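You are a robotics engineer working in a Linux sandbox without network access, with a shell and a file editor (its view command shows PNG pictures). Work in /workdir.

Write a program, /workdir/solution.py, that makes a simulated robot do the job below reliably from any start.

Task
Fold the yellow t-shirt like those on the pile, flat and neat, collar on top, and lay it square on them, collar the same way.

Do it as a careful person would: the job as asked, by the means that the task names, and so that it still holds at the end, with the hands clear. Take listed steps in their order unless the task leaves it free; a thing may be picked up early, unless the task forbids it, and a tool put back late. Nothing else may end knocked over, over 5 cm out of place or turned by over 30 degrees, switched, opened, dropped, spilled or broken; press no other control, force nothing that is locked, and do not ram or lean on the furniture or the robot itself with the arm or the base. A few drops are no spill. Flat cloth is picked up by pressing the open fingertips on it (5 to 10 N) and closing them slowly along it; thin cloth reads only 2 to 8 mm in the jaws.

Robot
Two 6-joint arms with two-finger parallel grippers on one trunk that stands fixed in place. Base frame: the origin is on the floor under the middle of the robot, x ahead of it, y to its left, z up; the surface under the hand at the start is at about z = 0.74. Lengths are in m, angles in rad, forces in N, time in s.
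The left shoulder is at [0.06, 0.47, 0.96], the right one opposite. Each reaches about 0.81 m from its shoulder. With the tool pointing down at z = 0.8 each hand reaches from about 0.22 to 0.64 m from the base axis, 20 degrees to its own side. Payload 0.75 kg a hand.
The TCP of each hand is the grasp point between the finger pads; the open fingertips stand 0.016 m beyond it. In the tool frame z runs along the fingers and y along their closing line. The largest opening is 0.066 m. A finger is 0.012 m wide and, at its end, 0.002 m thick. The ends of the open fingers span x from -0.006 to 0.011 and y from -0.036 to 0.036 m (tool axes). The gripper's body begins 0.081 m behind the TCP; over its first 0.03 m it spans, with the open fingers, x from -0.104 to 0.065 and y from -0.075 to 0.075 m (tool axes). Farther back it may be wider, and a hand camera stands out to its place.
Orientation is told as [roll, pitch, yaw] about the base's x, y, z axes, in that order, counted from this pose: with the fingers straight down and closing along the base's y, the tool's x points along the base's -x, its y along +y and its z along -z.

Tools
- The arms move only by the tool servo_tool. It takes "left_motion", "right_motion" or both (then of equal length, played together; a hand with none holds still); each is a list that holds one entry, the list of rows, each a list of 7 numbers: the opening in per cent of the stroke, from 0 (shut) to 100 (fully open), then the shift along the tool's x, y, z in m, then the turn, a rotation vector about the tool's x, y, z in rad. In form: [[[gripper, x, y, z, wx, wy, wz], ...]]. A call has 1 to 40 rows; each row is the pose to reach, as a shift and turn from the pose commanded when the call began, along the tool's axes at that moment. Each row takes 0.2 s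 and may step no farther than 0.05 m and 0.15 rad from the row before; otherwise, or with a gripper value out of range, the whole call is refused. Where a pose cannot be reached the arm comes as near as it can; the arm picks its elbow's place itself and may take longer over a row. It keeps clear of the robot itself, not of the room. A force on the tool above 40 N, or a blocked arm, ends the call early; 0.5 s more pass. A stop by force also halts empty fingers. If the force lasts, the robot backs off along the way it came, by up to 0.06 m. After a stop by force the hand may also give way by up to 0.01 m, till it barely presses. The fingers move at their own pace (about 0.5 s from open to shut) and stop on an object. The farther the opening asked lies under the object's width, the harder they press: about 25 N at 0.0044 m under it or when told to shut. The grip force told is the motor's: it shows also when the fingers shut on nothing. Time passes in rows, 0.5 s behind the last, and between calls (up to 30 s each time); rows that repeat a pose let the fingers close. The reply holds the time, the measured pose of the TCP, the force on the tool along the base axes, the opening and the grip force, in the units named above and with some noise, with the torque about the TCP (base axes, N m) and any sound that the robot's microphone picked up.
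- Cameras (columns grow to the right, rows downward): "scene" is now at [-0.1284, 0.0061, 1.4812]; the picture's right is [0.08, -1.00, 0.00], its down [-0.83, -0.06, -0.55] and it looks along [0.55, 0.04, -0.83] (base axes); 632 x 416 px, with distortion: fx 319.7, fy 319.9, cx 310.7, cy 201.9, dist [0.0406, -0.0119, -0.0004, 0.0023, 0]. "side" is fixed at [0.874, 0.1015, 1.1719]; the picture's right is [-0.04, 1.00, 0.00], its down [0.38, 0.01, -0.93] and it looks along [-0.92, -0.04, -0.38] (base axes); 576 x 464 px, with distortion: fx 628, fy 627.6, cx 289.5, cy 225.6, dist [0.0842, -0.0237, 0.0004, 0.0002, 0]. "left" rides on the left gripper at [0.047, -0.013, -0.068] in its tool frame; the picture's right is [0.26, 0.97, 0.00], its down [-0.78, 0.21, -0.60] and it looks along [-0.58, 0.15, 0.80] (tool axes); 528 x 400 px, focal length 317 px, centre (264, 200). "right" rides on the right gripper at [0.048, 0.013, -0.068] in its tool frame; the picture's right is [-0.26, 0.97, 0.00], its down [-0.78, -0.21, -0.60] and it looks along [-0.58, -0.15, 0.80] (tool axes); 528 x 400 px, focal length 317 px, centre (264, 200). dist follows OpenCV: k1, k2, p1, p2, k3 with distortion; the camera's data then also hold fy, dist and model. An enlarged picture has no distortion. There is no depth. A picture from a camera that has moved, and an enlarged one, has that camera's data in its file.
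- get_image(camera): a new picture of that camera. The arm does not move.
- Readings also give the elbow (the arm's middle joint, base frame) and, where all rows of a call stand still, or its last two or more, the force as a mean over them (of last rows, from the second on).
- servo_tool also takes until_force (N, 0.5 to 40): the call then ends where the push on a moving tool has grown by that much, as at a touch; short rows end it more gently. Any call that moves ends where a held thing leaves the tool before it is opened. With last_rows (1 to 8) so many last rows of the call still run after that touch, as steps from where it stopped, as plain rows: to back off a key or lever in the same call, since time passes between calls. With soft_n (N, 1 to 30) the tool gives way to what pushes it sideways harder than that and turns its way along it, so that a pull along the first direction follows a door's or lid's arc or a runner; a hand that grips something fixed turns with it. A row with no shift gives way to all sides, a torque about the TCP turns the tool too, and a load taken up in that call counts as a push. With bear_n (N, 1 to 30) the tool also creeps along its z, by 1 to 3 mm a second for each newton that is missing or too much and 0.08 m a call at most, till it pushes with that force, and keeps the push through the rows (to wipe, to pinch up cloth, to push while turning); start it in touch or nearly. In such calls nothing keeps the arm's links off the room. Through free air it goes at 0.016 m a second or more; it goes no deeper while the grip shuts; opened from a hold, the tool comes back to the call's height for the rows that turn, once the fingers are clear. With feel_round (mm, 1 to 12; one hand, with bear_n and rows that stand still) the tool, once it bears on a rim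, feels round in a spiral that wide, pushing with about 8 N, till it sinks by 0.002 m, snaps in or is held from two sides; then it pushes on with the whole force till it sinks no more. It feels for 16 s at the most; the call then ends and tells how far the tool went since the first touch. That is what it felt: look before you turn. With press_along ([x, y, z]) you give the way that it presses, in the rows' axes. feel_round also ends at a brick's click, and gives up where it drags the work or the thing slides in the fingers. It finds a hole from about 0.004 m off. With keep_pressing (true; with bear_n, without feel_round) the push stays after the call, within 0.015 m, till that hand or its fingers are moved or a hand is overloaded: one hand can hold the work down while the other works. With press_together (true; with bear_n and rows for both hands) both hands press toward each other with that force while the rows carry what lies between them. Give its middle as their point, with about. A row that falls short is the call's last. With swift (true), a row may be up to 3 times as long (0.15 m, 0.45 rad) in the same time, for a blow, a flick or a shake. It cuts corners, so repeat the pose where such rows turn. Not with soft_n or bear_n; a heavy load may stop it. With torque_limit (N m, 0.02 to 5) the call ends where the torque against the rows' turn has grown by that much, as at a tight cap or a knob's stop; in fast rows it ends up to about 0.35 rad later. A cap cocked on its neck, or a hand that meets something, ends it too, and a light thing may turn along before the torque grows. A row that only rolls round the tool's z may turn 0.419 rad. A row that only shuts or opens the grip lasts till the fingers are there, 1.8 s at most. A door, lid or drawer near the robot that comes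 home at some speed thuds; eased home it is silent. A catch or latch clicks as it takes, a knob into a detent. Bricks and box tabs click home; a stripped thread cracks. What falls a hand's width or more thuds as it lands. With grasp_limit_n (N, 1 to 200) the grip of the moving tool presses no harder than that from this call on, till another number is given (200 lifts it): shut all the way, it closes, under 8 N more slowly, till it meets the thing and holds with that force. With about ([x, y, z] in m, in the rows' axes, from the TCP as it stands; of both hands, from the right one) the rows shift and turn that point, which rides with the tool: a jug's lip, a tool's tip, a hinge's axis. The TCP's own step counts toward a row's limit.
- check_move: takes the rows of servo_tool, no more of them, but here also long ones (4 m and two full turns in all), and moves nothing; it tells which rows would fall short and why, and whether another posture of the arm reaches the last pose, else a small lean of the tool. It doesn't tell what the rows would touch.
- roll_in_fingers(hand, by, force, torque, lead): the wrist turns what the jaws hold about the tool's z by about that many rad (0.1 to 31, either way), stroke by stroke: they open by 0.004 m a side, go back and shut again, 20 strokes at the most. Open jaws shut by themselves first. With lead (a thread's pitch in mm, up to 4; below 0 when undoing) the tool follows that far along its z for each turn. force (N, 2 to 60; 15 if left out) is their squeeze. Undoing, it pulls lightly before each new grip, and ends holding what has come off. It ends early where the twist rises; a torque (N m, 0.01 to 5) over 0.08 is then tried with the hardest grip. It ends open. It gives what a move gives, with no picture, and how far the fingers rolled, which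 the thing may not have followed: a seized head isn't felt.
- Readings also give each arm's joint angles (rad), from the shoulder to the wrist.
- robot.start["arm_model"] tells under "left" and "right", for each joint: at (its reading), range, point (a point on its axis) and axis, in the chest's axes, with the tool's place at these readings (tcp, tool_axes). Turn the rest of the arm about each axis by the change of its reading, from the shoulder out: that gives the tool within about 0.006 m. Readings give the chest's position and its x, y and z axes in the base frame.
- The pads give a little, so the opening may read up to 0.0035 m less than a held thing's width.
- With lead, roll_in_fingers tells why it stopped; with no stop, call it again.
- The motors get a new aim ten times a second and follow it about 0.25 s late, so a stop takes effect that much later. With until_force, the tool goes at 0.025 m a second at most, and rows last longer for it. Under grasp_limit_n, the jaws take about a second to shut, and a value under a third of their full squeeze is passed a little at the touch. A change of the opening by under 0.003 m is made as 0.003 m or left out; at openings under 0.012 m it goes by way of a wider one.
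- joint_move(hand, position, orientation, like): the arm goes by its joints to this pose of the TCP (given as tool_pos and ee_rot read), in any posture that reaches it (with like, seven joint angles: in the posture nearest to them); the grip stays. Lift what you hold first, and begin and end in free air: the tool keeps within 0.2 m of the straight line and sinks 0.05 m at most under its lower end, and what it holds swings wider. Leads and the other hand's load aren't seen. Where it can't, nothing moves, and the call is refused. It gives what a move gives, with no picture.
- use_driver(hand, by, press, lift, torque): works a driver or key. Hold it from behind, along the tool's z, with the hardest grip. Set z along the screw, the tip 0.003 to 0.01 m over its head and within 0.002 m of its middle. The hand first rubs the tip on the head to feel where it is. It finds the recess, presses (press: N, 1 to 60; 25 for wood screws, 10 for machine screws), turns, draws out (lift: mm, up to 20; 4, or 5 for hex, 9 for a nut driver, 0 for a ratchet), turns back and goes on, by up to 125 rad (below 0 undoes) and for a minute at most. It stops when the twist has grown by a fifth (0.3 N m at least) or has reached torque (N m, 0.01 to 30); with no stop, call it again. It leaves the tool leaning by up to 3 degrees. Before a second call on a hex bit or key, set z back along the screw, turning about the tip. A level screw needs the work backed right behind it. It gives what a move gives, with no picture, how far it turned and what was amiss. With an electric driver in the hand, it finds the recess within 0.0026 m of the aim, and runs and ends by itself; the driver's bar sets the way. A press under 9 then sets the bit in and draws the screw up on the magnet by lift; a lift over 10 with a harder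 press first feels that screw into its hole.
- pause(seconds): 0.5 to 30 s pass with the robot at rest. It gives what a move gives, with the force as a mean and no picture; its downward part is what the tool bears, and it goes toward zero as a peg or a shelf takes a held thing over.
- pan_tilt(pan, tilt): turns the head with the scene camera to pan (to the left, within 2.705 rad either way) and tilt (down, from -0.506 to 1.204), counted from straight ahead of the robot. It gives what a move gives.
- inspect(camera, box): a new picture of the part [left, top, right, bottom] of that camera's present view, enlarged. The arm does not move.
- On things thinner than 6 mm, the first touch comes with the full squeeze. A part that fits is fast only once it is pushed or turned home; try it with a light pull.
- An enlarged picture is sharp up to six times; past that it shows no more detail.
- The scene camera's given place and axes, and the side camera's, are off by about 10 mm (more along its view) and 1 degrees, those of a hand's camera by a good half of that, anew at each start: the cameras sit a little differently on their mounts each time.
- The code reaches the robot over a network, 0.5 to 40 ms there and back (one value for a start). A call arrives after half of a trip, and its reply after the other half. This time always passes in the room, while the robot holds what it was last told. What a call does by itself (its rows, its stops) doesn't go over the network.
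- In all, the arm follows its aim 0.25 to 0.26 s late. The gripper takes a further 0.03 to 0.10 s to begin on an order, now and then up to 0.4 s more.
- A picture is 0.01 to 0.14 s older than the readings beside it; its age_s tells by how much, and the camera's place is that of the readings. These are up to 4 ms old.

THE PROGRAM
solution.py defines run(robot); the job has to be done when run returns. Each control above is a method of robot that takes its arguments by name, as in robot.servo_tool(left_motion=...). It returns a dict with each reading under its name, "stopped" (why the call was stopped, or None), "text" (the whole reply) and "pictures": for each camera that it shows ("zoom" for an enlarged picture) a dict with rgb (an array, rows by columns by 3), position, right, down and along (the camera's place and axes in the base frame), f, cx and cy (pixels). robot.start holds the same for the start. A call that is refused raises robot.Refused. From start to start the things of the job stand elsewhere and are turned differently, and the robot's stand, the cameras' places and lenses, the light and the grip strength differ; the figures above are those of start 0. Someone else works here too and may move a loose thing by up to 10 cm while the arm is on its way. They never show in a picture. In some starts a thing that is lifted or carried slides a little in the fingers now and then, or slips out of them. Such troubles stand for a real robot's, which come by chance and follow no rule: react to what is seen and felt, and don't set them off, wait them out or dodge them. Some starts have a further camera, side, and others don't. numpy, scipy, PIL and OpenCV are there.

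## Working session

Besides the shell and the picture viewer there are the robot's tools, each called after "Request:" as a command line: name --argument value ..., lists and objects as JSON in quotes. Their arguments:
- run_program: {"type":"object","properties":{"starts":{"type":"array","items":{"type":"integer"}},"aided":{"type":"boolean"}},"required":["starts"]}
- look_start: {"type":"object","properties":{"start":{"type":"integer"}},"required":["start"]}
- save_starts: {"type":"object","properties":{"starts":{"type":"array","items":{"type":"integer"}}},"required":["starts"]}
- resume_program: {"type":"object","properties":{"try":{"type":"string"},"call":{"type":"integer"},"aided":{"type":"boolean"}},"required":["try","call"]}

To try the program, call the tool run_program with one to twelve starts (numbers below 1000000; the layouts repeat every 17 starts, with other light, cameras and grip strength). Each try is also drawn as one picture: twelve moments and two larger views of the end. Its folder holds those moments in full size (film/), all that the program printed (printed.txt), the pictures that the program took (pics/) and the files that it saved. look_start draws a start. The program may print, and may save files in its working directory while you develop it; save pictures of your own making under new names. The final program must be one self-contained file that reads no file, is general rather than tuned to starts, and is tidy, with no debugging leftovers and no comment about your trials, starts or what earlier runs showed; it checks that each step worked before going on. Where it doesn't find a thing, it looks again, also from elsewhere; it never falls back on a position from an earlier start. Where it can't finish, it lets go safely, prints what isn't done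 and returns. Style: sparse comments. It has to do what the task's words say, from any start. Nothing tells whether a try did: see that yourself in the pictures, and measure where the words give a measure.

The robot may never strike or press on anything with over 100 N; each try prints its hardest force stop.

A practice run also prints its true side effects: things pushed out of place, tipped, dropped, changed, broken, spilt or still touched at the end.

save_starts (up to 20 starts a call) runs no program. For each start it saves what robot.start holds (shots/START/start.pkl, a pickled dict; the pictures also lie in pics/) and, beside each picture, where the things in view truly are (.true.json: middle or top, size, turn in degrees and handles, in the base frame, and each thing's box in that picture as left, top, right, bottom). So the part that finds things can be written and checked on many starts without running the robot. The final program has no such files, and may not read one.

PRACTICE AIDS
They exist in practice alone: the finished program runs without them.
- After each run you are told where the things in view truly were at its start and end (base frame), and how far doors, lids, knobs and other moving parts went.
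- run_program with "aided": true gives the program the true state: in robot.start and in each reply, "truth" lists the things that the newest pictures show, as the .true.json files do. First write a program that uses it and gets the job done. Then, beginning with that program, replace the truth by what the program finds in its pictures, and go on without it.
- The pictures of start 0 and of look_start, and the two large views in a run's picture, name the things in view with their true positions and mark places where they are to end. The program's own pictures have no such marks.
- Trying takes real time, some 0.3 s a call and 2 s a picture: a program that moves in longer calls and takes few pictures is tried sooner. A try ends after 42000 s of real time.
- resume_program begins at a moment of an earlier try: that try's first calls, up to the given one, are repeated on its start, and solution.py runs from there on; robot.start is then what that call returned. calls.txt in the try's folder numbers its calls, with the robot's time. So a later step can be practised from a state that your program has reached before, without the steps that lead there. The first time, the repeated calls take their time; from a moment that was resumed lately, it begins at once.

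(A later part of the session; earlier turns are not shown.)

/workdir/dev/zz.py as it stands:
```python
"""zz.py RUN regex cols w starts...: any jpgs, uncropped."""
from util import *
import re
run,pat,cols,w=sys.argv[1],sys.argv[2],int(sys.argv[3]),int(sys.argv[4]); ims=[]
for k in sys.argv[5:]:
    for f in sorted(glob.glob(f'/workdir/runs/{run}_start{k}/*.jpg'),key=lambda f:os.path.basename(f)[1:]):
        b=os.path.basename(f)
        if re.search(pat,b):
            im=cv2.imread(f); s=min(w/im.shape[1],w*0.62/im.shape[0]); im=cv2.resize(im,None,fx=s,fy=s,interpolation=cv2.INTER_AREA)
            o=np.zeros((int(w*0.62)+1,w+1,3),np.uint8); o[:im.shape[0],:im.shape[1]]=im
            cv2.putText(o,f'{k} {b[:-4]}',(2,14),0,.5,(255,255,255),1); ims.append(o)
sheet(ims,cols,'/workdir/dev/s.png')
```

```bash
cd /workdir/dev; cat job.py
```

```text
FOLDED = A(0.229, 0.189)


class Spreader(Hands):
    """From a heap to a shirt that lies flat and face down, its collar toward the robot."""

    def look(self, tag='', z=TABLE + 0.006):
        view = self.eyes.shirt(z)
        keep(self, view, tag)  #D
        return view

    def take_ends(self, view, ends, hover=0.04):
        self.pinch({h: (view.hold(h, xy, 0.016), heading(view.outward(xy))) for h, xy in ends.items()}, view.centre, hover=hover)

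    def share(self, view, ends):
        """Gives each hand one of two points, or None where they are out of reach."""
        for left, right in (sorted(ends, key=lambda p: -p[1]), sorted(ends, key=lambda p: p[1])):
            hands = {'left': left, 'right': right}
            if left[1] > right[1] - 0.03 and np.linalg.norm(left - right) > 0.21 and \
                    all(np.linalg.norm(view.hold(h, xy) - xy) < 0.05 for h, xy in hands.items()):
                return hands

    def draw_out(self, view, point):
        """Hangs the shirt from one point and draws it out to the left; the hand keeps hold."""
        self.take_ends(view, {'left': point}, 0.07)
        start, end = A(0.33, -0.12), A(0.46, min(0.42, self.eyes.left_edge - 0.1))
        R = tool(self.yaw['left'])
        self.carry([{'left': (lift(start + A(0.03, 0.08), 1.2), R), 'step': 0.08}, {'left': (lift(start, 1.31), R), 'step': 0.06},
                    {'left': (None,), 'rows': 2}] +
                   [{'left': (lift(xy, z), R), 'step': 0.07} for xy, z in trail(start, end, 1.3, TABLE + 0.03)], swift=True)

    def lay_out(self, drop):
        """Stretches the shirt between the hands and lays it down toward the robot."""
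        outline = A([0.27, -0.28], [0.33, -0.26], [0.39, -0.21], [0.45, -0.18], [0.56, -0.17])
        y = next((y for y in np.arange(0.0, 0.1, 0.005) if self.pile.gap(outline + A(0, y)).min() > 0.015), 0.1)
        top = TABLE + drop + 0.03
        span = self.hold_up(A(0.53, y + 0.02), top, 0.56) + 0.005
        far, near = A(0.62, y), A(0.27, y)
        self.carry([self.pair(far, top - 0.03, span)] + [self.pair(xy, z, span) for xy, z in trail(far, near, top - 0.03, TABLE + 0.008)],
                   step=0.06, swift=True)
        self.ends = [self.tip(h) for h in HANDS]
        self.let_go()

    def front_faces_me(self):
        mid = (self.arms.pos('left') + self.arms.pos('right')) / 2
        chest = mid + np.array([[0, y, z] for y in np.arange(-0.11, 0.11, 0.004) for z in np.arange(-0.36, -0.16, 0.004)])
        cam = self.eyes.whole()
        u, v = np.round(project(cam, chest)).astype(int).T
        warm, _, _, hue = (m[v, u] for m in colours(cam['rgb'].astype(np.float32)))
        share = np.mean(warm & (hue < np.percentile(hue[warm], 70) - 0.13)) if warm.any() else 0.0
        log('print share', share)  #D
        return share > 0.03

    def lane(self):
        """Start and end of the line along which the shirt is laid, slanted as far as keeps it off the pile."""
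        for s in np.arange(0, 1.01, 0.05):
            near, far = A(0.205, 0.15 * s), A(0.655, 0.035 * s)
            if self.pile.gap(Frame(far - 0.405 * unit(far - near), heading(near - far))(RIM * (1, 0.9))).min() > 0.012:
                break
        return near, far

    def lay_by_hem(self, view, corners, may_turn=True):
        """Hangs the shirt by its hem corners and lays it face down, hem away, still held; turns it round first if need be."""
        along = heading(corners['left'] - corners['right'])
        holds = {}
        for h, xy in corners.items():
            yaw = pinch_yaw(h, view.hold(h, xy), along)
            holds[h] = view.hold(h, xy, 0.012, yaw, 0.015), yaw
        self.pinch(holds, view.centre, opening=0.03)
        near, far = self.lane()
        top = TABLE + 0.44
        span = self.hold_up(A(0.45, near[1] / 2 + 0.02), top, 0.3) + 0.004
        if may_turn and self.front_faces_me():
            start, end = A(0.45, 0.2), A(0.39, -0.02)
            legs = [self.pair(start, top, span, 0.5)]
            legs += [self.pair(xy, z, span - 0.01, t) for (xy, z), t in zip(trail(start, end, top - 0.12, TABLE + 0.015), (1.0, 1.45, 1.7, 1.75))]
            self.carry(legs, step=0.06, swift=True)
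            spots = {'left': self.tip('right'), 'right': self.tip('left')}
            self.let_go()
            view = self.look('turned')
            out = unit(spots['left'] - spots['right'])
            corners = {h: view.nearest(spots[h] + 0.04 * SIDE[h] * out + 0.03 * spin(-np.pi / 2) @ out) for h in HANDS}
            return self.lay_by_hem(view, corners, False)
        slant = heading(far - near)
        self.carry([self.pair(near, top, span, slant), {**self.pair(near, top - 0.012, span, slant), 'rows': 2}] +
                   [self.pair(xy, z, span, slant) for xy, z in trail(near, far, top - 0.012, TABLE + 0.008)], step=0.055, swift=True)
        self.yaw = {h: self.yaw[h] + slant for h in HANDS}
        st(self.arms, 'laid')  #D

    def hem_corners(self, view):
        match = Match(view, BOTTOM)
        log('hem score', round(match.score, 2))  #D
        if match.score > 0.86:
            return self.share(view, [view.nearest(match.frame(HEM * (1, s) + A(-0.02, 0.02 * s))) for s in (1, -1)])

    def sleeve_ends(self, view):
        match, s = max(((Match(view, TOP & (RIM[:, 1] * s > 0.05)), s) for s in (1, -1)), key=lambda m: m[0].score)
        log('sleeve score', round(match.score, 2))  #D
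        if match.score > 0.84:
            local = match.frame.local(view.edge)
            other = view.edge[np.argmax(local @ A(0.5, -s) - 2 * np.maximum(-0.2 - local[:, 0], 0))]
            return self.share(view, [view.nearest(match.frame(CUFF_TOP * (1, s) + A(0, 0.02 * s))), other])

    def free_corner(self, view):
        """The corner that hung lowest between the last two holds, and how low."""
        depth = (view.edge - self.ends[0]) @ spin(np.pi / 2) @ unit(self.ends[1] - self.ends[0])
        return view.edge[abs(depth).argmax()], abs(depth).max()

    def next_corners(self, view):
        corner, depth = self.free_corner(view)
        ends = [view.nearest(p + 0.04 * unit(p - q)) for p, q in (self.ends, self.ends[::-1])]
        ends.sort(key=lambda p: abs(np.linalg.norm(p - corner) - 0.3))
        if depth > 0.16:
            return self.share(view, [corner, ends[0]]) or self.share(view, [corner, ends[1]])

    def loose_tip(self, view, done):
        tips = [t for t in view.tips() if np.linalg.norm(view.hold('left', t[1]) - t[1]) < 0.04] or [(0, view.centre, A(0, 0))]
        if done[-1:] in (['ends'], ['pair']):
            corner = self.free_corner(view)[0]
            return min(tips, key=lambda t: np.linalg.norm(t[1] - corner))[1]
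        if done[-1:] == ['drawn']:
            tips = sorted(tips, key=lambda t: -np.linalg.norm(t[1] - A(0.46, 0.42)))
            return tips[min(len(tips) - 1, int(done[-2:] == ['drawn'] * 2 and len(done) % 2 == 0))][1]
        return max(tips, key=lambda t: t[0] - 0.06 * t[2] @ outward('left', t[1]))[1]

    def lies_flat(self, view):
        match = Match(view, RIM[:, 0] > -0.35)
        collar = match.fit[YOKE].mean()
        log('flat score', round(match.score, 2), 'yoke', round(collar, 2), match.frame.origin.round(3), round(np.degrees(match.frame.angle)))  #D
        if match.score > 0.5 and collar > 0.7 and abs(match.frame.angle) > 2.7 and view.print.sum() < 100:
            return match.frame

    def spread(self):
        """Gives the flat shirt's frame; the hands still hold its hem corners."""
        done = []
        for _ in range(24):
            view = self.look('state')
            log(done)  #D
            if time.time() - T0 > 4000: break  #D
            hem = done[-3:] != ['hem'] * 3 and self.hem_corners(view)
            pair = done[-2:] != ['pair'] * 2 and (self.sleeve_ends(view) or done[-1:] == ['ends'] and self.next_corners(view))
            try:
                if hem:
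                    self.lay_by_hem(view, hem)
                    frame = self.lies_flat(self.look('laid'))
                    if frame:
                        return frame
                    self.let_go(50)
                    done.append('hem')
                elif pair:
                    self.take_ends(view, pair)
                    self.lay_out(0.42)
                    done.append('pair')
                else:
                    self.draw_out(view, self.loose_tip(view, done))
                    view = self.look('drawn')
                    end = view.farthest(self.tip('left'))
                    length = np.linalg.norm(end - self.tip('left'))
                    log('length', length)  #D
                    if length > 0.385 and np.linalg.norm(view.hold('right', end) - end) < 0.04:
                        self.take_ends(view, {'right': end})
                        self.lay_out(0.33)
                        done.append('ends')
                    else:
                        self.let_go()
                        done.append('drawn')
            except Setback as why:
                log('setback', why)  #D
                self.put_down()
        raise Setback('the shirt would not lie flat')

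    def put_down(self):
        a = self.arms
        holding = [h for h in self.held if not self.empty(h) and a.cmd[h][0][2] > 0.87]
        if holding:
            a.go({h: self.place(h, A(0.38, 0.1 + 0.17 * SIDE[h]), TABLE + 0.06, tool()) for h in holding}, step=0.07, swift=True)
        self.let_go()


def reach_out(view, frame, h, lo, hi):
    """How far the cloth reaches toward the hand's side between two stations along the shirt."""
    u, v = frame.local(view.edge).T
    return (-SIDE[h] * v)[(u > lo) & (u < hi)].max(initial=0)


class Job(Spreader):
    def __init__(self, robot):
        super().__init__(robot)
        self.calibrate()
        self.pile = self.eyes.pile(0.775)
        log('pile', self.pile.frame.origin, np.degrees(self.pile.frame.angle), self.pile.size)  #D

    def profile(self, view, frame):  #D
        for h in HANDS: log('   profile', h, [int(1000 * reach_out(view, frame, h, k - 0.025, k + 0.025)) for k in np.arange(-0.025, -0.42, -0.05)])  #D

    def arch(self, h, goal, height, drift=A(0, 0)):
        start = self.tip(h)
        self.carry([{h: self.place(h, start + t * (goal - start) + t ** 0.7 * drift, TABLE + 0.02 + up * height)}
                    for t, up in ((0.2, 0.75), (0.5, 1.0), (0.8, 0.7), (1.0, 0.2))], step=0.035)

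    def turn_in_hem(self, frame):
        for h in HANDS:
            goal = frame(A(frame.local(self.tip(h))[0] + 0.003, -SIDE[h] * V('hem')))
            self.arch(h, goal, V('arch'))
            self.set_down({h: (goal, TABLE + 0.012, None)})
            self.let_go(40, None, (h,))

    def fold_flap(self, view, frame, h):
        """Takes the sleeve on the hand's side and folds that side in, drawing the side seam taut."""
        s, half = -SIDE[h], V('half')
        want = frame(A(V('u'), s * reach_out(view, frame, h, V('u') - 0.01, V('u') + 0.01)))
        yaw = pinch_yaw(h, view.hold(h, want), frame.angle)
        xy = view.hold(h, want, 0.01, yaw, 0.015)
        self.pinch({h: (xy, yaw)}, frame(A(V('u'), 0)), opening=0.03, rise=0.01)
        u, v = frame.local(self.tip(h)) * (1, s)
        to = 2 * half - v + 0.04
        self.arch(h, frame(A(u, s * to)), 0.25 * (v - to) + 0.016, V('shift') * way(frame.angle))
        edge = reach_out(self.look('flap'), frame, h, -0.085, -0.04)
        log('   flap from', round(u, 3), round(v, 3), 'at', frame.local(self.tip(h)).round(3), 'edge', round(edge, 3))  #D
        to = s * frame.local(self.tip(h))[1] - np.clip(2 * (edge + 0.003 - half), -0.008, 0.05)
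        self.set_down({h: (frame(A(u + V('shift'), s * to)), TABLE + 0.018, None)})
        self.let_go(45, {h: frame(A(0, -0.01 * s)) - frame.origin})

    def fold_sides(self, frame):
        self.turn_in_hem(frame)
        view = self.look('sides')
        neck = Match(view, SHOULDERS, frame).frame.origin
        frame = Frame(neck, heading(neck - frame(A(-0.4, 0))))
        log('refit', frame.origin.round(3), round(np.degrees(frame.angle), 1))  #D
        self.profile(view, frame)  #D
        for h in HANDS:
            self.fold_flap(view, frame, h)
            view = self.look('sides')
            self.profile(view, frame)  #D
        return view, frame

    def fold_half(self, view, frame):
        """Takes the strip by its shoulders and lays them on the hem."""
        u, v = frame.local(view.edge).T
        back, yaw = -way(frame.angle), wrap(frame.angle + np.pi)
        collar = u[abs(v) < 0.075].max()
        station = min(collar - V('station'), frame.local(A(0.275, frame.origin[1]))[0])
        inward = {h: way(yaw - SIDE[h] * np.pi / 2) for h in HANDS}
        edges = {h: frame(A(station, -SIDE[h] * reach_out(view, frame, h, station - 0.01, station + 0.01))) for h in HANDS}
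        self.nip({h: (edges[h], inward[h], TABLE) for h in HANDS}, 0.042, 0.65, 0.014)
        mid, width = (edges['left'] + edges['right']) / 2, np.linalg.norm(edges['left'] - edges['right'])

        def poses(xy, z, t, span):
            return {h: self.place(h, xy - span / 2 * inward[h], TABLE + z,
                                  edge_tool(h, yaw + 0.15 * SIDE[h] * t, 0.9 + 0.1 * t + 0.3 * np.sin(np.pi * t), 2.75 * SIDE[h] * t)) for h in HANDS}
        span = width + V('taut')
        self.carry([{**poses(mid + x * back, z, t, span - less), 'spin': 0.25}
                    for x, z, t, less in ((0.025, 0.07, 0.1, 0.02), (0.07, 0.13, 0.25, 0.008), (0.13, 0.175, 0.42, 0))], step=0.04, swift=True)
        shot(self, 'raised')  #D
        u, v = frame.local(self.look('raised').edge).T
        end = np.median(u[(abs(v) < 0.05) & (u < u.min() + 0.04)])
        rim = v[u < end + 0.05]
        goal = frame(A(end - V('over') + collar - station, (rim.min() + rim.max()) / 4))
        log('hem end', round(end, 3), frame(A(end, 0)).round(3), 'goal', goal.round(3), 'from', mid.round(3), 'collar', round(collar, 3), 'station', round(station, 3), 'width', round(width, 3))  #D
        order = V('paths')
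        for k, name in enumerate(order + 'GNG'):
            step, path = LANDINGS[name]
            self.carry([{**poses(mid + x * (goal - mid), z, t, span - less), 'spin': 0.25 if step < 0.05 else 0.42} for x, z, t, less in path] +
                       [{**poses(goal + 0.003 * back, 0.026, 1.0, span), 'step': 0.025}], step=step, swift=True)
            view = self.look('landed' + name, TABLE + 0.02)
            bulge = [self.bulge(view, Frame(goal, frame.angle), h) for h in HANDS]
            log('landing', name, np.round(bulge, 3), 'got', round(np.linalg.norm(self.tip('left') - self.tip('right')), 3), 'off', frame.local((self.tip('left') + self.tip('right')) / 2).round(3) - frame.local(goal).round(3), [self.arms.r[h + '_width'] for h in HANDS])  #D
            if k >= len(order) - 1 and max(bulge) < 0.012 or k == len(order) + 2:
                break
            self.carry([{**poses(mid + x * (goal - mid), z, t, span), 'spin': 0.3} for x, z, t in ((0.88, 0.07, 0.85), (0.62, 0.14, 0.62), (0.36, 0.172, 0.42))] +
                       [{'rows': 2}], step=0.05, swift=True)
        shot(self, 'landed')  #D
        self.unclasp(0.036)

    def bulge(self, view, frame, h):
        """How far anything stands out of the side of the folded shirt, whose hold is at the frame's origin."""
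        u = np.arange(0.01, 0.16, 0.01)
        reach = np.array([reach_out(view, frame, h, k - 0.005, k + 0.005) for k in u])
        return (reach - np.interp(u, u[[0, -1]], reach[[0, -1]])).max()

    def pat(self, frame, size):
        for h in HANDS:
            xy = frame(A(0.022 - size[0] / 2, SIDE[h] * (size[1] / 2 - 0.035)))
            self.touch_down({h: pinch_pose(h, xy - self.eyes.offset(h), frame.angle, TABLE + 0.008)[:2]}, 0.04, 8, 0.06)
            self.park(60)

    def bundle(self, about, z):
        view = self.look('bundle', z)
        frame, size = rectangle(view.mask & hull(biggest(opened(view.yellow, 2))), about)
        log('bundle', frame.origin.round(3), round(np.degrees(frame.angle)), size.round(3), 'on pile', self.pile.frame.local(frame.origin).round(3), round(np.degrees(wrap(frame.angle - self.pile.frame.angle))))  #D
        shot(self, 'bundle')  #D
        return view, frame, size

    def tow(self, view, frame, size, goal):
        """Takes the folded shirt by its right edge and draws it to the frame goal."""
        frame, goal = (Frame(f(A(-0.006, 0)), f.angle) for f in (frame, goal))
        stations = np.linspace(0.034 - size[0] / 2, size[0] / 2 - 0.06, 16)
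        station = min(stations, key=lambda u: tow_path(frame, A(u, 0.02 - size[1] / 2), goal)[0])
        edge = A(station, -reach_out(view, frame, 'left', station - 0.008, station + 0.008))
        self.nip({'right': (frame(edge), way(frame.angle + np.pi / 2), TABLE)}, *NIPS[V('nip')])
        hold = edge + A(0, 0.015 - V('back') / 5)
        cost, frames = tow_path(frame, hold, goal)
        log('tow', hold.round(3), 'cost', round(cost, 2), 'to', round(np.degrees(frames[-1].angle)), 'want', round(np.degrees(goal.angle)), 'tip', frame.local(self.tip('right')).round(3))  #D
        yaw = self.yaw['right'] - frame.angle

        def pose(f, z, back=0.0):
            return f(hold + A(0, back)), z, tool(yaw + f.angle, V('tilt') * way(f.angle + np.pi / 2))
        legs = []
        for f in frames[2::2]:
            gone, left = np.linalg.norm(f(hold) - frame(hold)), np.linalg.norm(f(hold) - goal(hold))
            top = PILE_TOP + 0.036 + V('height') * np.clip(left / 0.06 - 0.3, 0, 1)
            legs.append({'right': self.place('right', *pose(f, min(top, TABLE + 0.035 + 0.8 * gone)))})
        for part in legs[:5], legs[5:9]:  #D
            self.carry(list(part), step=0.03)  #D
            st(self.arms, 'towing', ('right',))  #D
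            shot(self, 'towing')  #D
        self.look('short', PILE_TOP + 0.016)  #D
        log('   tip', self.tip('right').round(4), 'frame', frames[-3].origin.round(4), round(frames[-3].angle, 3))  #D
        self.carry(legs[9:], step=0.02)
        self.set_down({'right': pose(frames[-1], PILE_TOP + 0.028, V('back'))})
        self.look('there', PILE_TOP + 0.016)  #D
        log('   tip', self.tip('right').round(4), 'frame', frames[-1].origin.round(4), round(frames[-1].angle, 3))  #D
        self.unclasp()

    def stack(self, about):
        pile = self.pile = self.eyes.pile(0.775)
        view, frame, size = self.bundle(about, TABLE + 0.017)
        if V('pat'):  #D
            self.pat(frame, size)  #D
            view, frame, size = self.bundle(about, TABLE + 0.017)  #D
        self.tow(view, frame, size, pile.frame)
        self.bundle(pile.frame.angle, PILE_TOP + 0.016)  #D


PILE_TOP = 0.782
NIPS = (0.056, 0.65, 0.024), (0.052, 0.82, 0.024)
LANDINGS = {
    'H': (0.035, ((0.55, 0.175, 0.62, 0), (0.75, 0.14, 0.78, 0), (0.9, 0.1, 0.9, 0), (0.98, 0.06, 1.0, 0))),
    'G': (0.035, ((0.5, 0.172, 0.52, 0), (0.65, 0.13, 0.62, 0), (0.8, 0.085, 0.76, 0), (0.92, 0.052, 0.9, 0))),
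    'L': (0.035, ((0.42, 0.155, 0.5, 0), (0.54, 0.105, 0.62, 0), (0.68, 0.07, 0.78, 0), (0.86, 0.052, 0.95, 0))),
    'N': (0.035, ((0.5, 0.172, 0.52, 0.04), (0.65, 0.13, 0.62, 0.06), (0.8, 0.085, 0.76, 0.05), (0.92, 0.055, 0.9, 0.012))),
    'M': (0.035, ((0.55, 0.172, 0.6, 0.04), (0.75, 0.135, 0.76, 0.07), (0.9, 0.09, 0.9, 0.05), (0.98, 0.055, 1.0, 0.008))),
    'F': (0.09, ((0.55, 0.165, 0.6, 0), (0.8, 0.095, 0.78, 0), (0.96, 0.045, 0.96, 0)))}
PLAN = {  #D
    #    hem  arch   u     shift  half  station taut over nip tilt height back press pat paths
    1: (0.04, 0.045, -0.135, 0.02, 0.09, 0.048, -0.006, 0.036, 0, 0.9, 0.01, 0.0, 8, 0, 'GHLMFN'),
    2: (0.04, 0.07, -0.15, 0.02, 0.09, 0.048, -0.012, 0.036, 1, 1.05, 0.01, 0.015, 8, 1, 'HLNFMG'),
    5: (0.035, 0.07, -0.135, 0.01, 0.092, 0.042, -0.006, 0.036, 1, 0.9, 0.0, 0.015, 7, 0, 'LNHFMG'),
    6: (0.045, 0.07, -0.135, 0.025, 0.092, 0.048, -0.012, 0.045, 0, 1.05, 0.025, 0.0, 9, 1, 'NMGHFL'),
    7: (0.035, 0.045, -0.15, 0.015, 0.088, 0.055, 0.0, 0.036, 1, 1.05, 0.01, 0.015, 8, 0, 'MFLGHN'),
    8: (0.045, 0.06, -0.15, 0.025, 0.09, 0.048, -0.006, 0.036, 0, 0.9, 0.025, 0.015, 7, 0, 'FGNLHM'),
    9: (0.04, 0.045, -0.12, 0.015, 0.092, 0.048, -0.012, 0.036, 1, 0.9, 0.01, 0.0, 9, 1, 'GMHNLF'),
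    11: (0.03, 0.07, -0.15, 0.02, 0.09, 0.042, 0.0, 0.045, 0, 1.05, 0.0, 0.015, 8, 0, 'LFMHNG'),
    12: (0.045, 0.045, -0.15, 0.03, 0.092, 0.048, -0.006, 0.036, 1, 1.05, 0.025, 0.0, 7, 0, 'NHFGML'),
    13: (0.05, 0.045, -0.135, 0.02, 0.088, 0.055, -0.012, 0.036, 0, 0.9, 0.01, 0.015, 9, 0, 'MGLFHN'),
    14: (0.04, 0.06, -0.135, 0.01, 0.09, 0.048, -0.006, 0.036, 0, 0.9, 0.01, 0.015, 8, 0, 'FNHMLG'),
    15: (0.03, 0.06, -0.135, 0.015, 0.094, 0.048, 0.0, 0.045, 1, 0.9, 0.04, 0.015, 8, 1, 'HMFNGL')}
def V(name): return PLAN.get(VARIANT, PLAN[1])['hem arch u shift half station taut over nip tilt height back press pat paths'.split().index(name)]  #D


def run(robot):
    global VARIANT
    VARIANT = layout(robot)
    job = Job(robot)
    try:
        view, frame = job.fold_sides(job.spread())
        job.fold_half(view, frame)
        job.stack(wrap(frame.angle + np.pi))
    except Setback as why:
        log('FAILED', why)  #D
        job.put_down()
        job.look('failed')
```

Request:
resume_program --try "014_start43" --call 95 --aided true

```text
start 43: the program ran to its end; ended at 140 s after 62 calls; force stops 0; side effects: none; picture: runs/017_start43/film.png
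truly, at the start (base frame, m): yellow t-shirt middle [0.437, 0.112, 0.768], its own corners (two of the hem, then the upper outer ends) [[0.377, 0.139, 0.742], [0.393, 0.048, 0.742], [0.42, 0.017, 0.741], [0.404, 0.2, 0.741]], the middle of its top edge [0.533, 0.079, 0.742], 20% lying open; folded white t-shirt middle [0.387, -0.295, 0.771], turned -65.0 degrees; folded green t-shirt middle [0.384, -0.294, 0.75], turned -68.0 degrees
truly, at the end (base frame, m): yellow t-shirt middle [0.354, -0.262, 0.788], its own corners (two of the hem, then the upper outer ends) [[0.309, -0.098, 0.756], [0.4, -0.156, 0.753], [0.396, -0.266, 0.809], [0.331, -0.222, 0.788]], the middle of its top edge [0.453, -0.277, 0.785], 29% lying open; folded white t-shirt middle [0.394, -0.306, 0.771], turned -61.0 degrees; folded green t-shirt middle [0.384, -0.294, 0.75], turned -68.0 degrees
```

```bash
cd /workdir/dev; cat ../runs/017_start43/log.txt | cut -c1-220; python3 zz.py 017 '^z' 3 480 43
```

```text
     truth [[0.675, 0.077, 0.761], [0.651, -0.027, 0.762], [0.341, -0.034, 0.762], [0.369, 0.0, 0.747]] neck [0.255, 0.014, 0.742] open 0.5 top 0.781 [([0.387, -0.295], -66.0), ([0.384, -0.294], -68.0)]
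v01_sides area 0.0738
down t=96.4 real=19  
     l [0.2982, 0.096, 0.7649] err [5 1 5] rerr 0.02 F [0.9, -0.5, 3.0] w 0.0406 0.1
     r [0.3024, -0.0795, 0.7647] err [ 8 -5  5] rerr 0.02 F [-1.5, -4.4, 11.3] w 0.0398 1.2
down t=97.1 real=31  
     l [0.2987, 0.0957, 0.7649] err [ 6  1 11] rerr 0.02 F [-5.7, 12.7, 25.0] w 0.041 2.1
     r [0.3028, -0.0799, 0.7645] err [ 9 -5  3] rerr 0.02 F [1.1, -2.2, 11.0] w 0.0398 0.1
nipped t=100.0 real=91  
     l [0.2943, 0.0828, 0.7738] err [  1   6 -10] rerr 0.02 F [2.1, -1.2, -4.8] w 0.0035 33.4
     r [0.2972, -0.066, 0.7751] err [  3  -9 -12] rerr 0.04 F [0.9, 1.2, -4.7] w 0.0035 33.1
     truth [[0.674, 0.077, 0.76], [0.651, -0.027, 0.762], [0.46, -0.049, 0.75], [0.448, 0.021, 0.763]] neck [0.48, 0.017, 0.873] open 0.32 top 0.889 [([0.387, -0.295], -66.0), ([0.384, -0.294], -68.0)]
v04_raised area 0.0496
hem end -0.413 goal [0.653 0.012] from [0.298 0.009] span 0.166
     truth [[0.688, 0.084, 0.757], [0.676, -0.032, 0.762], [0.561, -0.065, 0.771], [0.572, 0.011, 0.753]] neck [0.694, 0.018, 0.787] open 0.27 top 0.807 [([0.387, -0.295], -66.0), ([0.384, -0.294], -68.0)]
v05_landed area 0.0473
     truth [[0.689, 0.084, 0.755], [0.676, -0.03, 0.76], [0.559, -0.065, 0.77], [0.571, 0.011, 0.752]] neck [0.695, 0.015, 0.748] open 0.27 top 0.792 [([0.387, -0.295], -66.0), ([0.384, -0.294], -68.0)]
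v07_bundle area 0.0386
bundle [0.593 0.006] 3 [0.214 0.199] on pile [0.319 0.179] -24
     truth [[0.689, 0.084, 0.755], [0.676, -0.03, 0.76], [0.559, -0.065, 0.77], [0.571, 0.011, 0.752]] neck [0.695, 0.015, 0.748] open 0.27 top 0.792 [([0.387, -0.295], -66.0), ([0.384, -0.294], -68.0)]
v08_bundle
down t=113.2 real=254  
     r [0.4933, -0.0038, 0.7672] err [ 8 -6  9] rerr 0.02 F [-2.4, -2.2, 8.2] w 0.0468 0.1
nipped t=116.1 real=306  
     r [0.5066, -0.0048, 0.7644] err [  0  -8 -21] rerr 0.04 F [3.6, 4.3, -3.6] w 0.0035 33.1
     truth [[0.48, 0.053, 0.756], [0.463, -0.06, 0.76], [0.344, -0.092, 0.764], [0.36, -0.019, 0.752]] neck [0.483, -0.016, 0.748] open 0.27 top 0.788 [([0.387, -0.295], -66.0), ([0.384, -0.294], -68.0)]
v11_bundle area 0.0375
bundle [ 0.387 -0.022] 4 [0.212 0.198] on pile [0.122 0.247] -23
     truth [[0.48, 0.053, 0.756], [0.463, -0.06, 0.76], [0.344, -0.092, 0.764], [0.36, -0.019, 0.752]] neck [0.483, -0.016, 0.748] open 0.27 top 0.788 [([0.387, -0.295], -66.0), ([0.384, -0.294], -68.0)]
v12_bundle
down t=126.2 real=415  
     r [0.3857, -0.1094, 0.7687] err [10 -4  6] rerr 0.02 F [1.9, -1.1, 4.8] w 0.0562 0.7
down t=126.9 real=429  
     r [0.386, -0.1094, 0.7687] err [11 -4  9] rerr 0.02 F [-2.1, -4.5, 10.9] w 0.0562 0.3
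nipped t=129.8 real=519  
     r [0.3786, -0.0893, 0.7758] err [  5  -9 -12] rerr 0.03 F [1.4, 1.4, -5.1] w 0.0059 4.8
tow [-0.01  -0.079] cost 0.17 to 23 want 27 tip [-0.013 -0.057]
   set down right off [ 3. -1.] z 0.823
     truth [[0.309, -0.098, 0.756], [0.4, -0.156, 0.753], [0.396, -0.266, 0.809], [0.331, -0.222, 0.788]] neck [0.453, -0.277, 0.785] open 0.29 top 0.824 [([0.394, -0.306], -61.0), ([0.384, -0.294], -68.0)]
v17_bundle area 0.0496
bundle [ 0.36  -0.257] 43 [0.191 0.329] on pile [-0.008  0.05 ] 16
     truth [[0.309, -0.098, 0.756], [0.4, -0.156, 0.753], [0.396, -0.266, 0.809], [0.331, -0.222, 0.788]] neck [0.453, -0.277, 0.785] open 0.29 top 0.824 [([0.394, -0.306], -61.0), ([0.384, -0.294], -68.0)]
v18_bundle
```

View /workdir/dev/s.png

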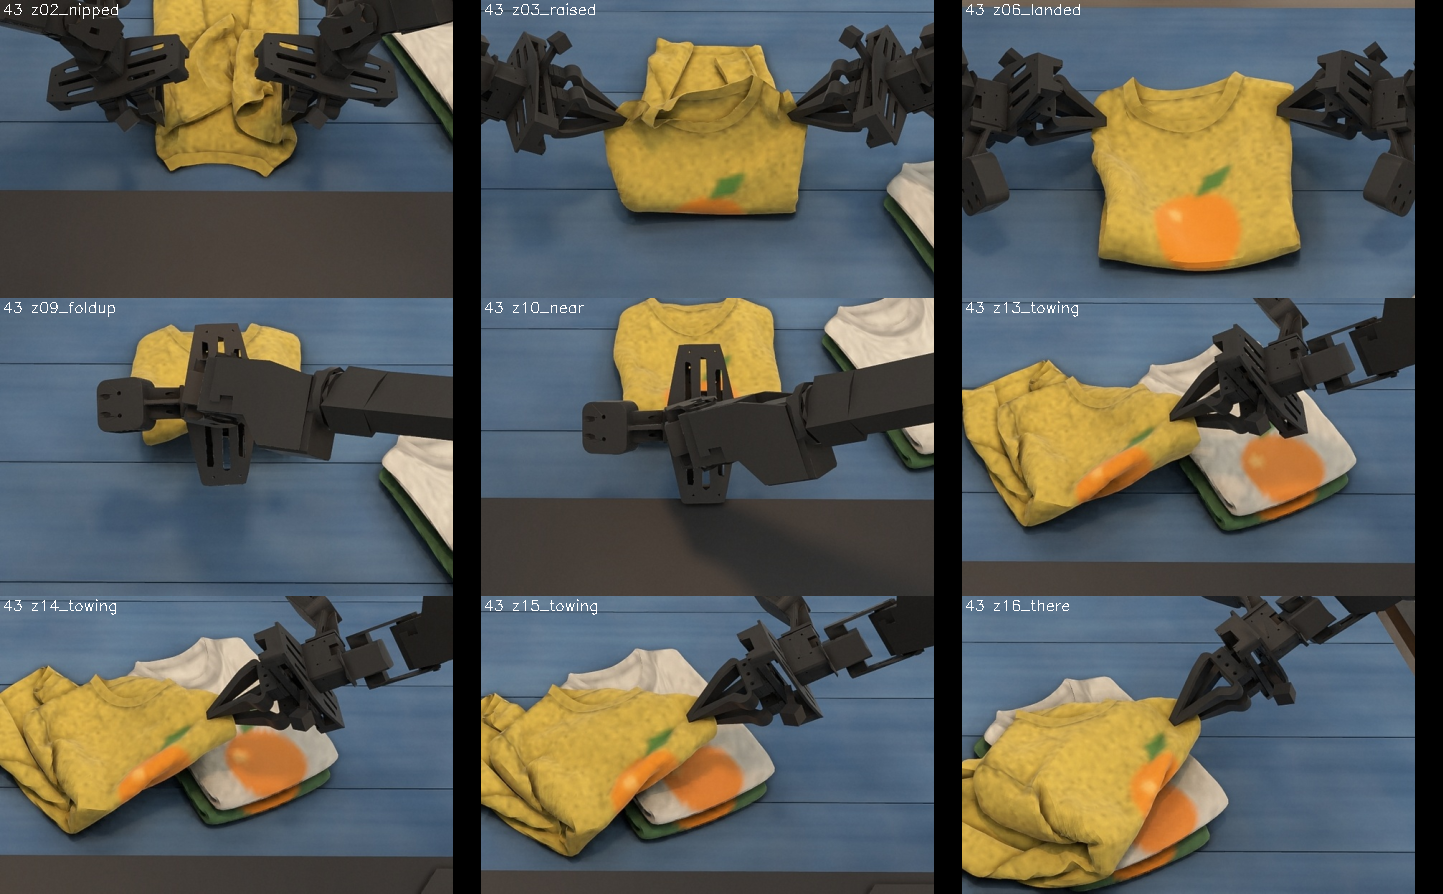

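```bash
cd /workdir/dev; grep -n "def " job_011.py job_012.py job_013.py | grep -v -E "look|take_ends|share|draw_out|lay_|front|lane|hem_corners|sleeve_ends|free_corner|next_corners|loose|lies_flat|spread|put_down|reach_out"; sed -n '/def bundle/,$p' job_012.py; cat ../runs/017_start43/calls.txt | cut -c1-110 | tail -70
```

```text
job_011.py:14:    def end_hold(self, view, h, xy):
job_011.py:182:    def __init__(self, robot):
job_011.py:188:    def flap(self, view, frame, h, first):
job_011.py:205:    def fold_sides(self, view, frame):
job_011.py:226:    def fold_half(self, view, frame):
job_011.py:238:            def grip(h, t):
job_011.py:245:            def grip(h, t):
job_011.py:269:    def bundle(self, about, z):
job_011.py:276:    def tow(self, view, frame, size, station, goal, ground, height):
job_011.py:286:        def grip(f):
job_011.py:300:    def stack(self, about):
job_011.py:321:def run(robot):
job_012.py:189:    def __init__(self, robot):
job_012.py:195:    def profile(self, view, frame):  #D
job_012.py:198:    def arch(self, h, goal):
job_012.py:204:    def turn_in_hem(self, frame):
job_012.py:211:    def fold_flap(self, view, frame, h, watch):
job_012.py:230:    def fold_sides(self, frame):
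job_012.py:245:    def fold_half(self, view, frame):
job_012.py:264:            def grip(h, t):
job_012.py:275:            def grip(h, t):
job_012.py:297:    def bundle(self, about, z):
job_012.py:304:    def take_edge(self, view, frame, edge, inward, ground):
job_012.py:311:    def tow(self, view, frame, edge, inward, goal, ground, height):
job_012.py:318:        def pose(f, lifted):
job_012.py:333:    def hang(self, view, frame, size, goal):
job_012.py:351:    def nudge(self, frame, goal):
job_012.py:365:    def stack(self, about):
job_012.py:409:def V(name): return PLAN.get(VARIANT, PLAN[0])['hem sleeve half arc nip tow height nudge'.split().index(name)]  #D
job_012.py:412:def run(robot):
job_013.py:189:    def __init__(self, robot):
job_013.py:195:    def profile(self, view, frame):  #D
job_013.py:198:    def arch(self, h, goal, height, drift=A(0, 0)):
job_013.py:203:    def turn_in_hem(self, frame):
job_013.py:210:    def fold_flap(self, view, frame, h):
job_013.py:226:    def fold_sides(self, frame):
job_013.py:239:    def fold_half(self, view, frame):
job_013.py:250:        def poses(xy, z, t, span):
job_013.py:277:    def bundle(self, about, z):
job_013.py:284:    def tow(self, view, frame, size, goal):
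job_013.py:296:        def pose(f, z, back=0.0):
job_013.py:311:    def stack(self, about):
job_013.py:334:def V(name): return PLAN.get(VARIANT, PLAN[1])['hem arch u shift half station taut over nip tilt height back'.split().index(name)]  #D
job_013.py:337:def run(robot):
    def bundle(self, about, z):
        view = self.look('bundle', z)
        frame, size = rectangle(view.mask & hull(biggest(opened(view.yellow, 2))), about)
        log('bundle', frame.origin.round(3), round(np.degrees(frame.angle)), size.round(3), 'on pile', self.pile.frame.local(frame.origin).round(3), round(np.degrees(wrap(frame.angle - self.pile.frame.angle))))  #D
        shot(self, 'bundle')  #D
        return view, frame, size

    def take_edge(self, view, frame, edge, inward, ground):
        """Nips the folded shirt where its outline crosses the line through the point edge along inward; gives the point held."""
        along, off = ((frame.local(view.edge) - edge) @ spin(heading(inward))).T
        edge = edge + inward * np.clip(along[abs(off) < 0.008].min(), -0.012, 0.03)
        self.nip({'right': (frame(edge), spin(frame.angle) @ inward, ground)}, 0.056, *NIPS[V('nip')])
        return edge + 0.026 * inward

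    def tow(self, view, frame, edge, inward, goal, ground, height):
        """Takes the folded shirt by its edge and draws it to the frame goal; gives the heading it should have."""
        hold = self.take_edge(view, frame, edge, inward, ground)
        cost, frames = tow_path(frame, hold, goal)
        log('tow', hold.round(3), 'cost', round(cost, 2), 'to', round(np.degrees(frames[-1].angle)), 'want', round(np.degrees(goal.angle)), 'tip', frame.local(self.tip('right')).round(3))  #D
        z, yaw = self.pile.z, self.yaw['right'] - frame.angle

        def pose(f, lifted):
            tilt = 0.9 if inward @ spin(f.angle).T @ outward('right', f(hold)) > -0.5 else 0.5
            return f(hold), lifted, tool(yaw + f.angle, tilt * spin(f.angle) @ inward)
        legs = []
        for f in frames[2::2] if np.linalg.norm(frame(hold) - goal(hold)) > 0.12 else frames[5::5]:
            gone, left = np.linalg.norm(f(hold) - frame(hold)), np.linalg.norm(f(hold) - goal(hold))
            top = z + 0.025 + height * np.clip(left / 0.1 - 0.3, 0, 1)
            legs.append({'right': self.place('right', *pose(f, min(top, ground + 0.035 + 0.8 * gone)))})
        for part in np.array_split(legs, 3 if len(legs) > 5 else 1):  #D
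            self.carry(list(part), step=0.03)  #D
            shot(self, 'towing')  #D
        self.set_down({'right': pose(frames[-1], z + 0.014)})
        self.unclasp()
        return frames[-1].angle

    def hang(self, view, frame, size, goal):
        hold = self.take_edge(view, frame, A(-size[0] / 2, 0), A(1, 0), TABLE)
        yaw, z = self.yaw['right'] - frame.angle, self.pile.z
        self.carry([{'right': self.place('right', frame(hold + A(x, 0)), TABLE + up, tool(yaw + frame.angle, tilt * way(frame.angle)))}
                    for x, up, tilt in ((0.0, 0.07, 0.6), (0.02, 0.16, 0.4), (0.04, 0.27, 0.1))], step=0.04)
        shot(self, 'towing')  #D
        far, end = goal(A(0.14, 0)), goal(hold)
        self.carry([{'right': self.place('right', far, z + 0.22, tool(yaw + goal.angle))}, {'right': (None,), 'rows': 2}], step=0.04)
        legs = [{'right': self.place('right', xy, up, tool(yaw + goal.angle, tilt * way(goal.angle)))}
                for (xy, up), tilt in zip(trail(far, end, z + 0.2, z + 0.025), (0.3, 0.6, 0.8, 0.8))]
        self.carry(legs[:2], step=0.03)
        shot(self, 'towing')  #D
        self.carry(legs[2:], step=0.03)
        shot(self, 'towing')  #D
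        self.set_down({'right': (end, z + 0.014, tool(yaw + goal.angle, 0.8 * way(goal.angle)))})
        self.unclasp()
        return goal.angle

    def nudge(self, frame, goal):
        """Presses the open fingertips on the folded shirt and slides it to the frame goal."""
        a = self.arms
        at = 0.04 * unit(frame.local(goal.origin))
        yaw = nearest_yaw('right', frame(at), frame.angle + heading(at))
        p, R, _ = pinch_pose('right', frame(at) - self.eyes.offset('right'), yaw, self.pile.z + 0.012)
        aim = self.touch_down({'right': (p, R)}, 0.064, 6.5, 0.05)['right']
        move = goal(at) - frame(at)
        self.carry({'right': (aim + lift(move + 0.005 * unit(move), 0), turn(wrap(goal.angle - frame.angle) * UP) @ R), 'spin': 0.07}, step=0.012)
        st(a, 'nudged', ('right',))  #D
        self.carry({'right': (a.cmd['right'][0] + 0.06 * UP,)})
        self.park(60)
        return goal.angle

    def stack(self, about):
        pile = self.pile = self.eyes.pile(0.78)
        view, frame, size = self.bundle(about, TABLE + 0.015)
        target = Frame(pile.frame(A(0.004, -0.002)), pile.frame.angle)
        if V('tow') == 'hang':
            about = self.hang(view, frame, size, target)
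        elif V('tow') == 'corner':
            about = self.tow(view, frame, -size / 2, unit(A(0.7, 1)), target, TABLE, V('height'))
        else:
            stations = np.linspace(0.03 - size[0] / 2, size[0] / 2 - 0.06, 12)
            station = min(stations, key=lambda u: tow_path(frame, A(u, 0.026 - size[1] / 2), target)[0])
            about = self.tow(view, frame, A(station, -size[1] / 2), A(0, 1), target, TABLE, V('height'))
        for k in range(2):
            view, frame, size = self.bundle(about, pile.z + 0.012)
            miss = np.linalg.norm(frame(BOX * size) - target(BOX * size), axis=1).max()
            holds = [(A(u, s * size[1] / 2), A(0, -s)) for u in np.linspace(0.025 - size[0] / 2, size[0] / 2 - 0.05, 5) for s in (1, -1)]
            holds += [(A(s * size[0] / 2, v), A(-s, 0)) for v in (-0.07, -0.035, 0, 0.035, 0.07) for s in (1, -1)]
            options = [(tow_path(frame, edge + 0.026 * inward, target)[0], i) for i, (edge, inward) in enumerate(holds)
                       if pile.gap(frame(edge - 0.012 * inward)) < 0.002]
            log('miss', round(miss, 3), [(round(c, 2), i) for c, i in sorted(options)[:4]])  #D
            if miss < 0.012 or time.time() - T0 > 6600:
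                return
            if (V('nudge') + k) % 2 or not options:
                about = self.nudge(frame, target)
            else:
                about = self.tow(view, frame, *holds[min(options)[1]], target, pile.z + 0.002, 0.0)
        self.bundle(about, pile.z + 0.012)  #D


NIPS = (0.3, 0.008), (0.65, 0.024)
PLAN = {  #D
    #    hem  sleeve half arc nip tow      height nudge
    0: (0.047, 1, 0, 0, 0, 'edge', 0.07, 1),
    2: (0.047, 1, 2, 1, 1, 'corner', 0.03, 0),
    3: (0.047, 0, 1, 0, 0, 'edge', 0.07, 1),
    4: (0.047, 1, 0, 1, 0, 'corner', 0.06, 1),
    5: (0.035, 1, 2, 0, 1, 'edge', 0.02, 0),
    6: (0.035, 0, 0, 0, 1, 'edge', 0.04, 1),
    7: (0.035, 1, 1, 1, 0, 'hang', 0.0, 0),
    9: (0.047, 0, 2, 1, 0, 'corner', 0.02, 1),
    10: (0.047, 1, 1, 0, 1, 'edge', 0.02, 0),
    11: (0.035, 0, 0, 1, 1, 'edge', 0.09, 0),
    13: (0.047, 1, 2, 0, 1, 'hang', 0.0, 1),
    16: (0.047, 1, 0, 0, 0, 'edge', 0.03, 0)}
def V(name): return PLAN.get(VARIANT, PLAN[0])['hem sleeve half arc nip tow height nudge'.split().index(name)]  #D


def run(robot):
    global VARIANT
    VARIANT = layout(robot)
    job = Job(robot)
    try:
        frame = job.spread()
        view = job.fold_sides(frame)
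        job.fold_half(view, frame)
        job.stack(wrap(frame.angle + np.pi))
    except Setback as why:
        log('FAILED', why)  #D
        job.put_down()
        job.look('failed')
88 87.3 s inspect
89 87.4 s check_move
90 88.5 s servo_tool
91 90.0 s servo_tool
92 92.0 s servo_tool
93 92.0 s get_image
94 92.1 s inspect
95 92.1 s check_move
96 93.1 s pan_tilt
97 93.1 s get_image
98 93.2 s get_image
99 93.2 s get_image
100 93.3 s inspect
101 93.4 s get_image
102 93.5 s inspect
103 93.6 s check_move
104 95.5 s servo_tool
105 96.4 s servo_tool
106 97.1 s servo_tool
107 100.0 s servo_tool
108 100.0 s inspect
109 102.7 s servo_tool
110 102.7 s inspect
111 102.7 s get_image
112 102.8 s inspect
113 102.8 s check_move
114 104.8 s servo_tool
115 104.8 s get_image
116 104.8 s inspect
117 104.9 s check_move
118 104.9 s inspect
119 106.8 s servo_tool
120 108.7 s servo_tool
121 109.6 s servo_tool
122 109.6 s get_image
123 109.7 s inspect
124 109.8 s check_move
125 109.8 s inspect
126 112.1 s servo_tool
127 113.2 s servo_tool
128 116.1 s servo_tool
129 117.2 s servo_tool
130 117.2 s inspect
131 119.3 s servo_tool
132 119.3 s inspect
133 121.2 s servo_tool
134 123.0 s servo_tool
135 123.0 s get_image
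136 123.0 s inspect
137 123.1 s check_move
138 123.2 s inspect
139 125.1 s servo_tool
140 126.2 s servo_tool
141 126.9 s servo_tool
142 129.8 s servo_tool
143 131.9 s servo_tool
144 131.9 s inspect
145 132.8 s servo_tool
146 132.8 s inspect
147 133.7 s servo_tool
148 133.7 s inspect
149 135.4 s servo_tool
150 136.2 s servo_tool
151 136.2 s inspect
152 138.1 s servo_tool
153 139.4 s servo_tool
154 139.4 s get_image
155 139.4 s inspect
156 139.5 s check_move
157 139.6 s inspect
```

```bash
cd /workdir/dev; cat zz.py; ls ../runs/012_start*/ | grep -E "towing|012_|bundle.jpg" | head -80 | tr '\n' ' '; python3 zz.py 012 '^[vw].*(towing|bundle).jpg' 5 330 24 30
```

```text
"""zz.py RUN regex cols w starts...: any jpgs, uncropped."""
from util import *
import re
run,pat,cols,w=sys.argv[1],sys.argv[2],int(sys.argv[3]),int(sys.argv[4]); ims=[]
for k in sys.argv[5:]:
    for f in sorted(glob.glob(f'/workdir/runs/{run}_start{k}/*.jpg'),key=lambda f:os.path.basename(f)[1:]):
        b=os.path.basename(f)
        if re.search(pat,b):
            im=cv2.imread(f); s=min(w/im.shape[1],w*0.62/im.shape[0]); im=cv2.resize(im,None,fx=s,fy=s,interpolation=cv2.INTER_AREA)
            o=np.zeros((int(w*0.62)+1,w+1,3),np.uint8); o[:im.shape[0],:im.shape[1]]=im
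            cv2.putText(o,f'{k} {b[:-4]}',(2,14),0,.5,(255,255,255),1); ims.append(o)
sheet(ims,cols,'/workdir/dev/s.png')
../runs/012_start0/: v15_bundle.jpg v17_towing.jpg v18_towing.jpg v19_towing.jpg v21_bundle.jpg v23_bundle.jpg v25_bundle.jpg w15_bundle.jpg w17_towing.jpg w18_towing.jpg w19_towing.jpg w21_bundle.jpg w23_bundle.jpg w25_bundle.jpg ../runs/012_start10/: v17_bundle.jpg v19_towing.jpg v20_towing.jpg v21_towing.jpg v23_bundle.jpg v25_bundle.jpg v27_bundle.jpg w17_bundle.jpg w19_towing.jpg w20_towing.jpg w21_towing.jpg w23_bundle.jpg w25_bundle.jpg w27_bundle.jpg ../runs/012_start11/: v15_bundle.jpg v17_towing.jpg v18_towing.jpg v19_towing.jpg v21_bundle.jpg v23_bundle.jpg v25_bundle.jpg w15_bundle.jpg w17_towing.jpg w18_towing.jpg w19_towing.jpg w21_bundle.jpg w23_bundle.jpg w25_bundle.jpg ../runs/012_start13/: v17_bundle.jpg v19_towing.jpg v20_towing.jpg v21_towing.jpg v23_bundle.jpg v25_bundle.jpg v27_towing.jpg v29_bundle.jpg w17_bundle.jpg w19_towing.jpg w20_towing.jpg w21_towing.jpg w23_bundle.jpg w25_bundle.jpg w27_towing.jpg w29_bundle.jpg ../runs/012_start16/: v15_bundle.jpg v17_towing.jpg v18_towing.jpg v19_towing.jpg v21_bundle.jpg v23_towing.jpg v25_bundle.jpg v27_bundle.jpg w15_bundle.jpg w17_towing.jpg w18_towing.jpg w19_towing.jpg w21_bundle.jpg w23_towing.jpg w25_bundle.jpg w27_bundle.jpg ../runs/012_start2/: Traceback (most recent call last):
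  File "/workdir/dev/zz.py", line 12, in <module>
    sheet(ims,cols,'/workdir/dev/s.png')
    ~~~~~^^^^^^^^^^^^^^^^^^^^^^^^^^^^^^^
  File "/workdir/dev/util.py", line 22, in sheet
    H=max(i.shape[0] for i in ims);W=max(i.shape[1] for i in ims)
ValueError: max() iterable argument is empty
```

View /workdir/dev/s.png

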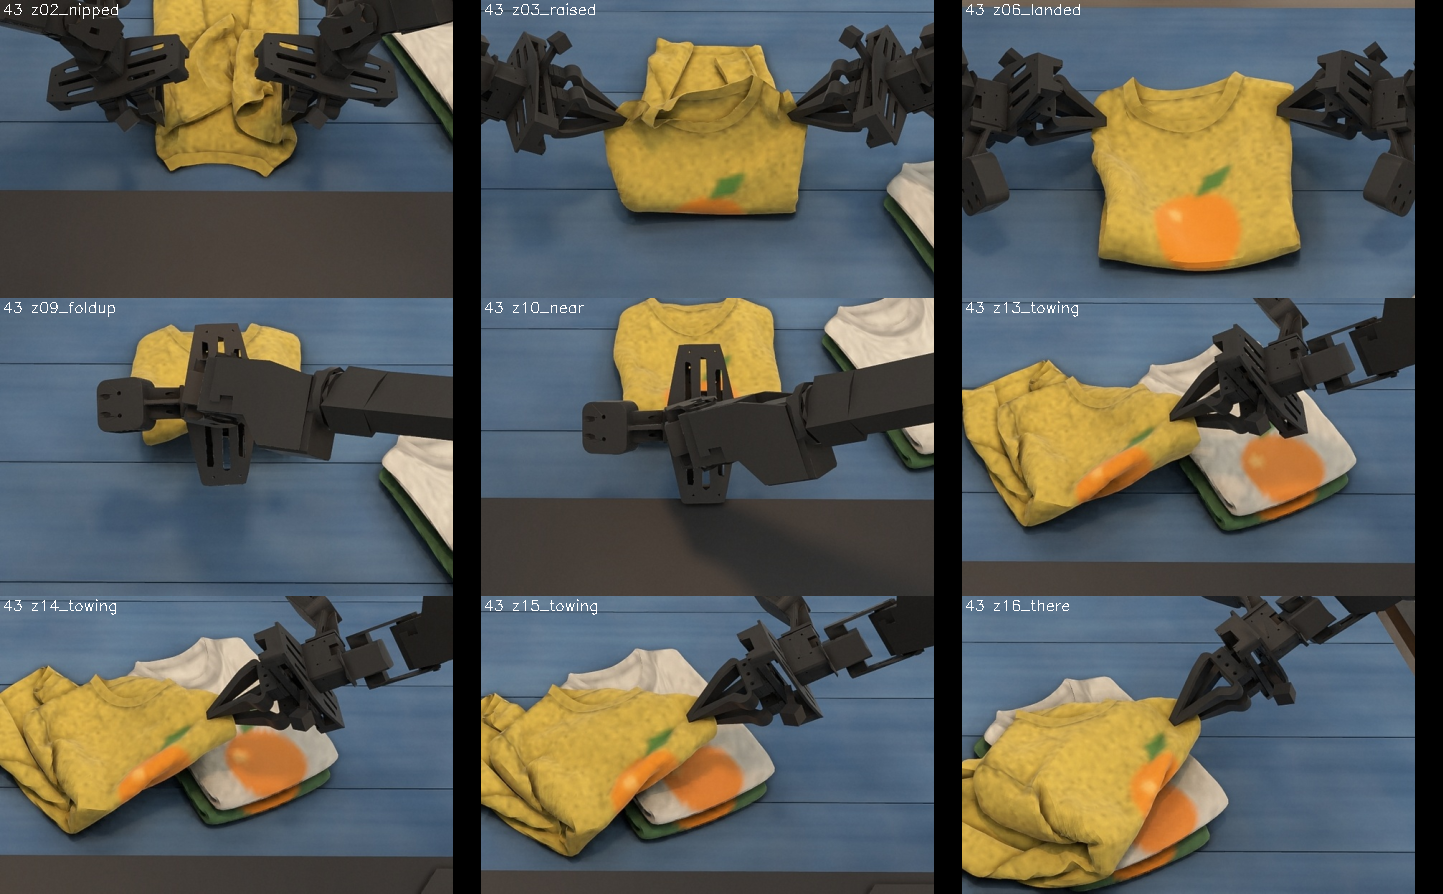

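```bash
cd /workdir/dev; python3 zz.py 012 '^[vw].*(towing|bundle).jpg' 4 380 7 13
```

```text
(no output)
```

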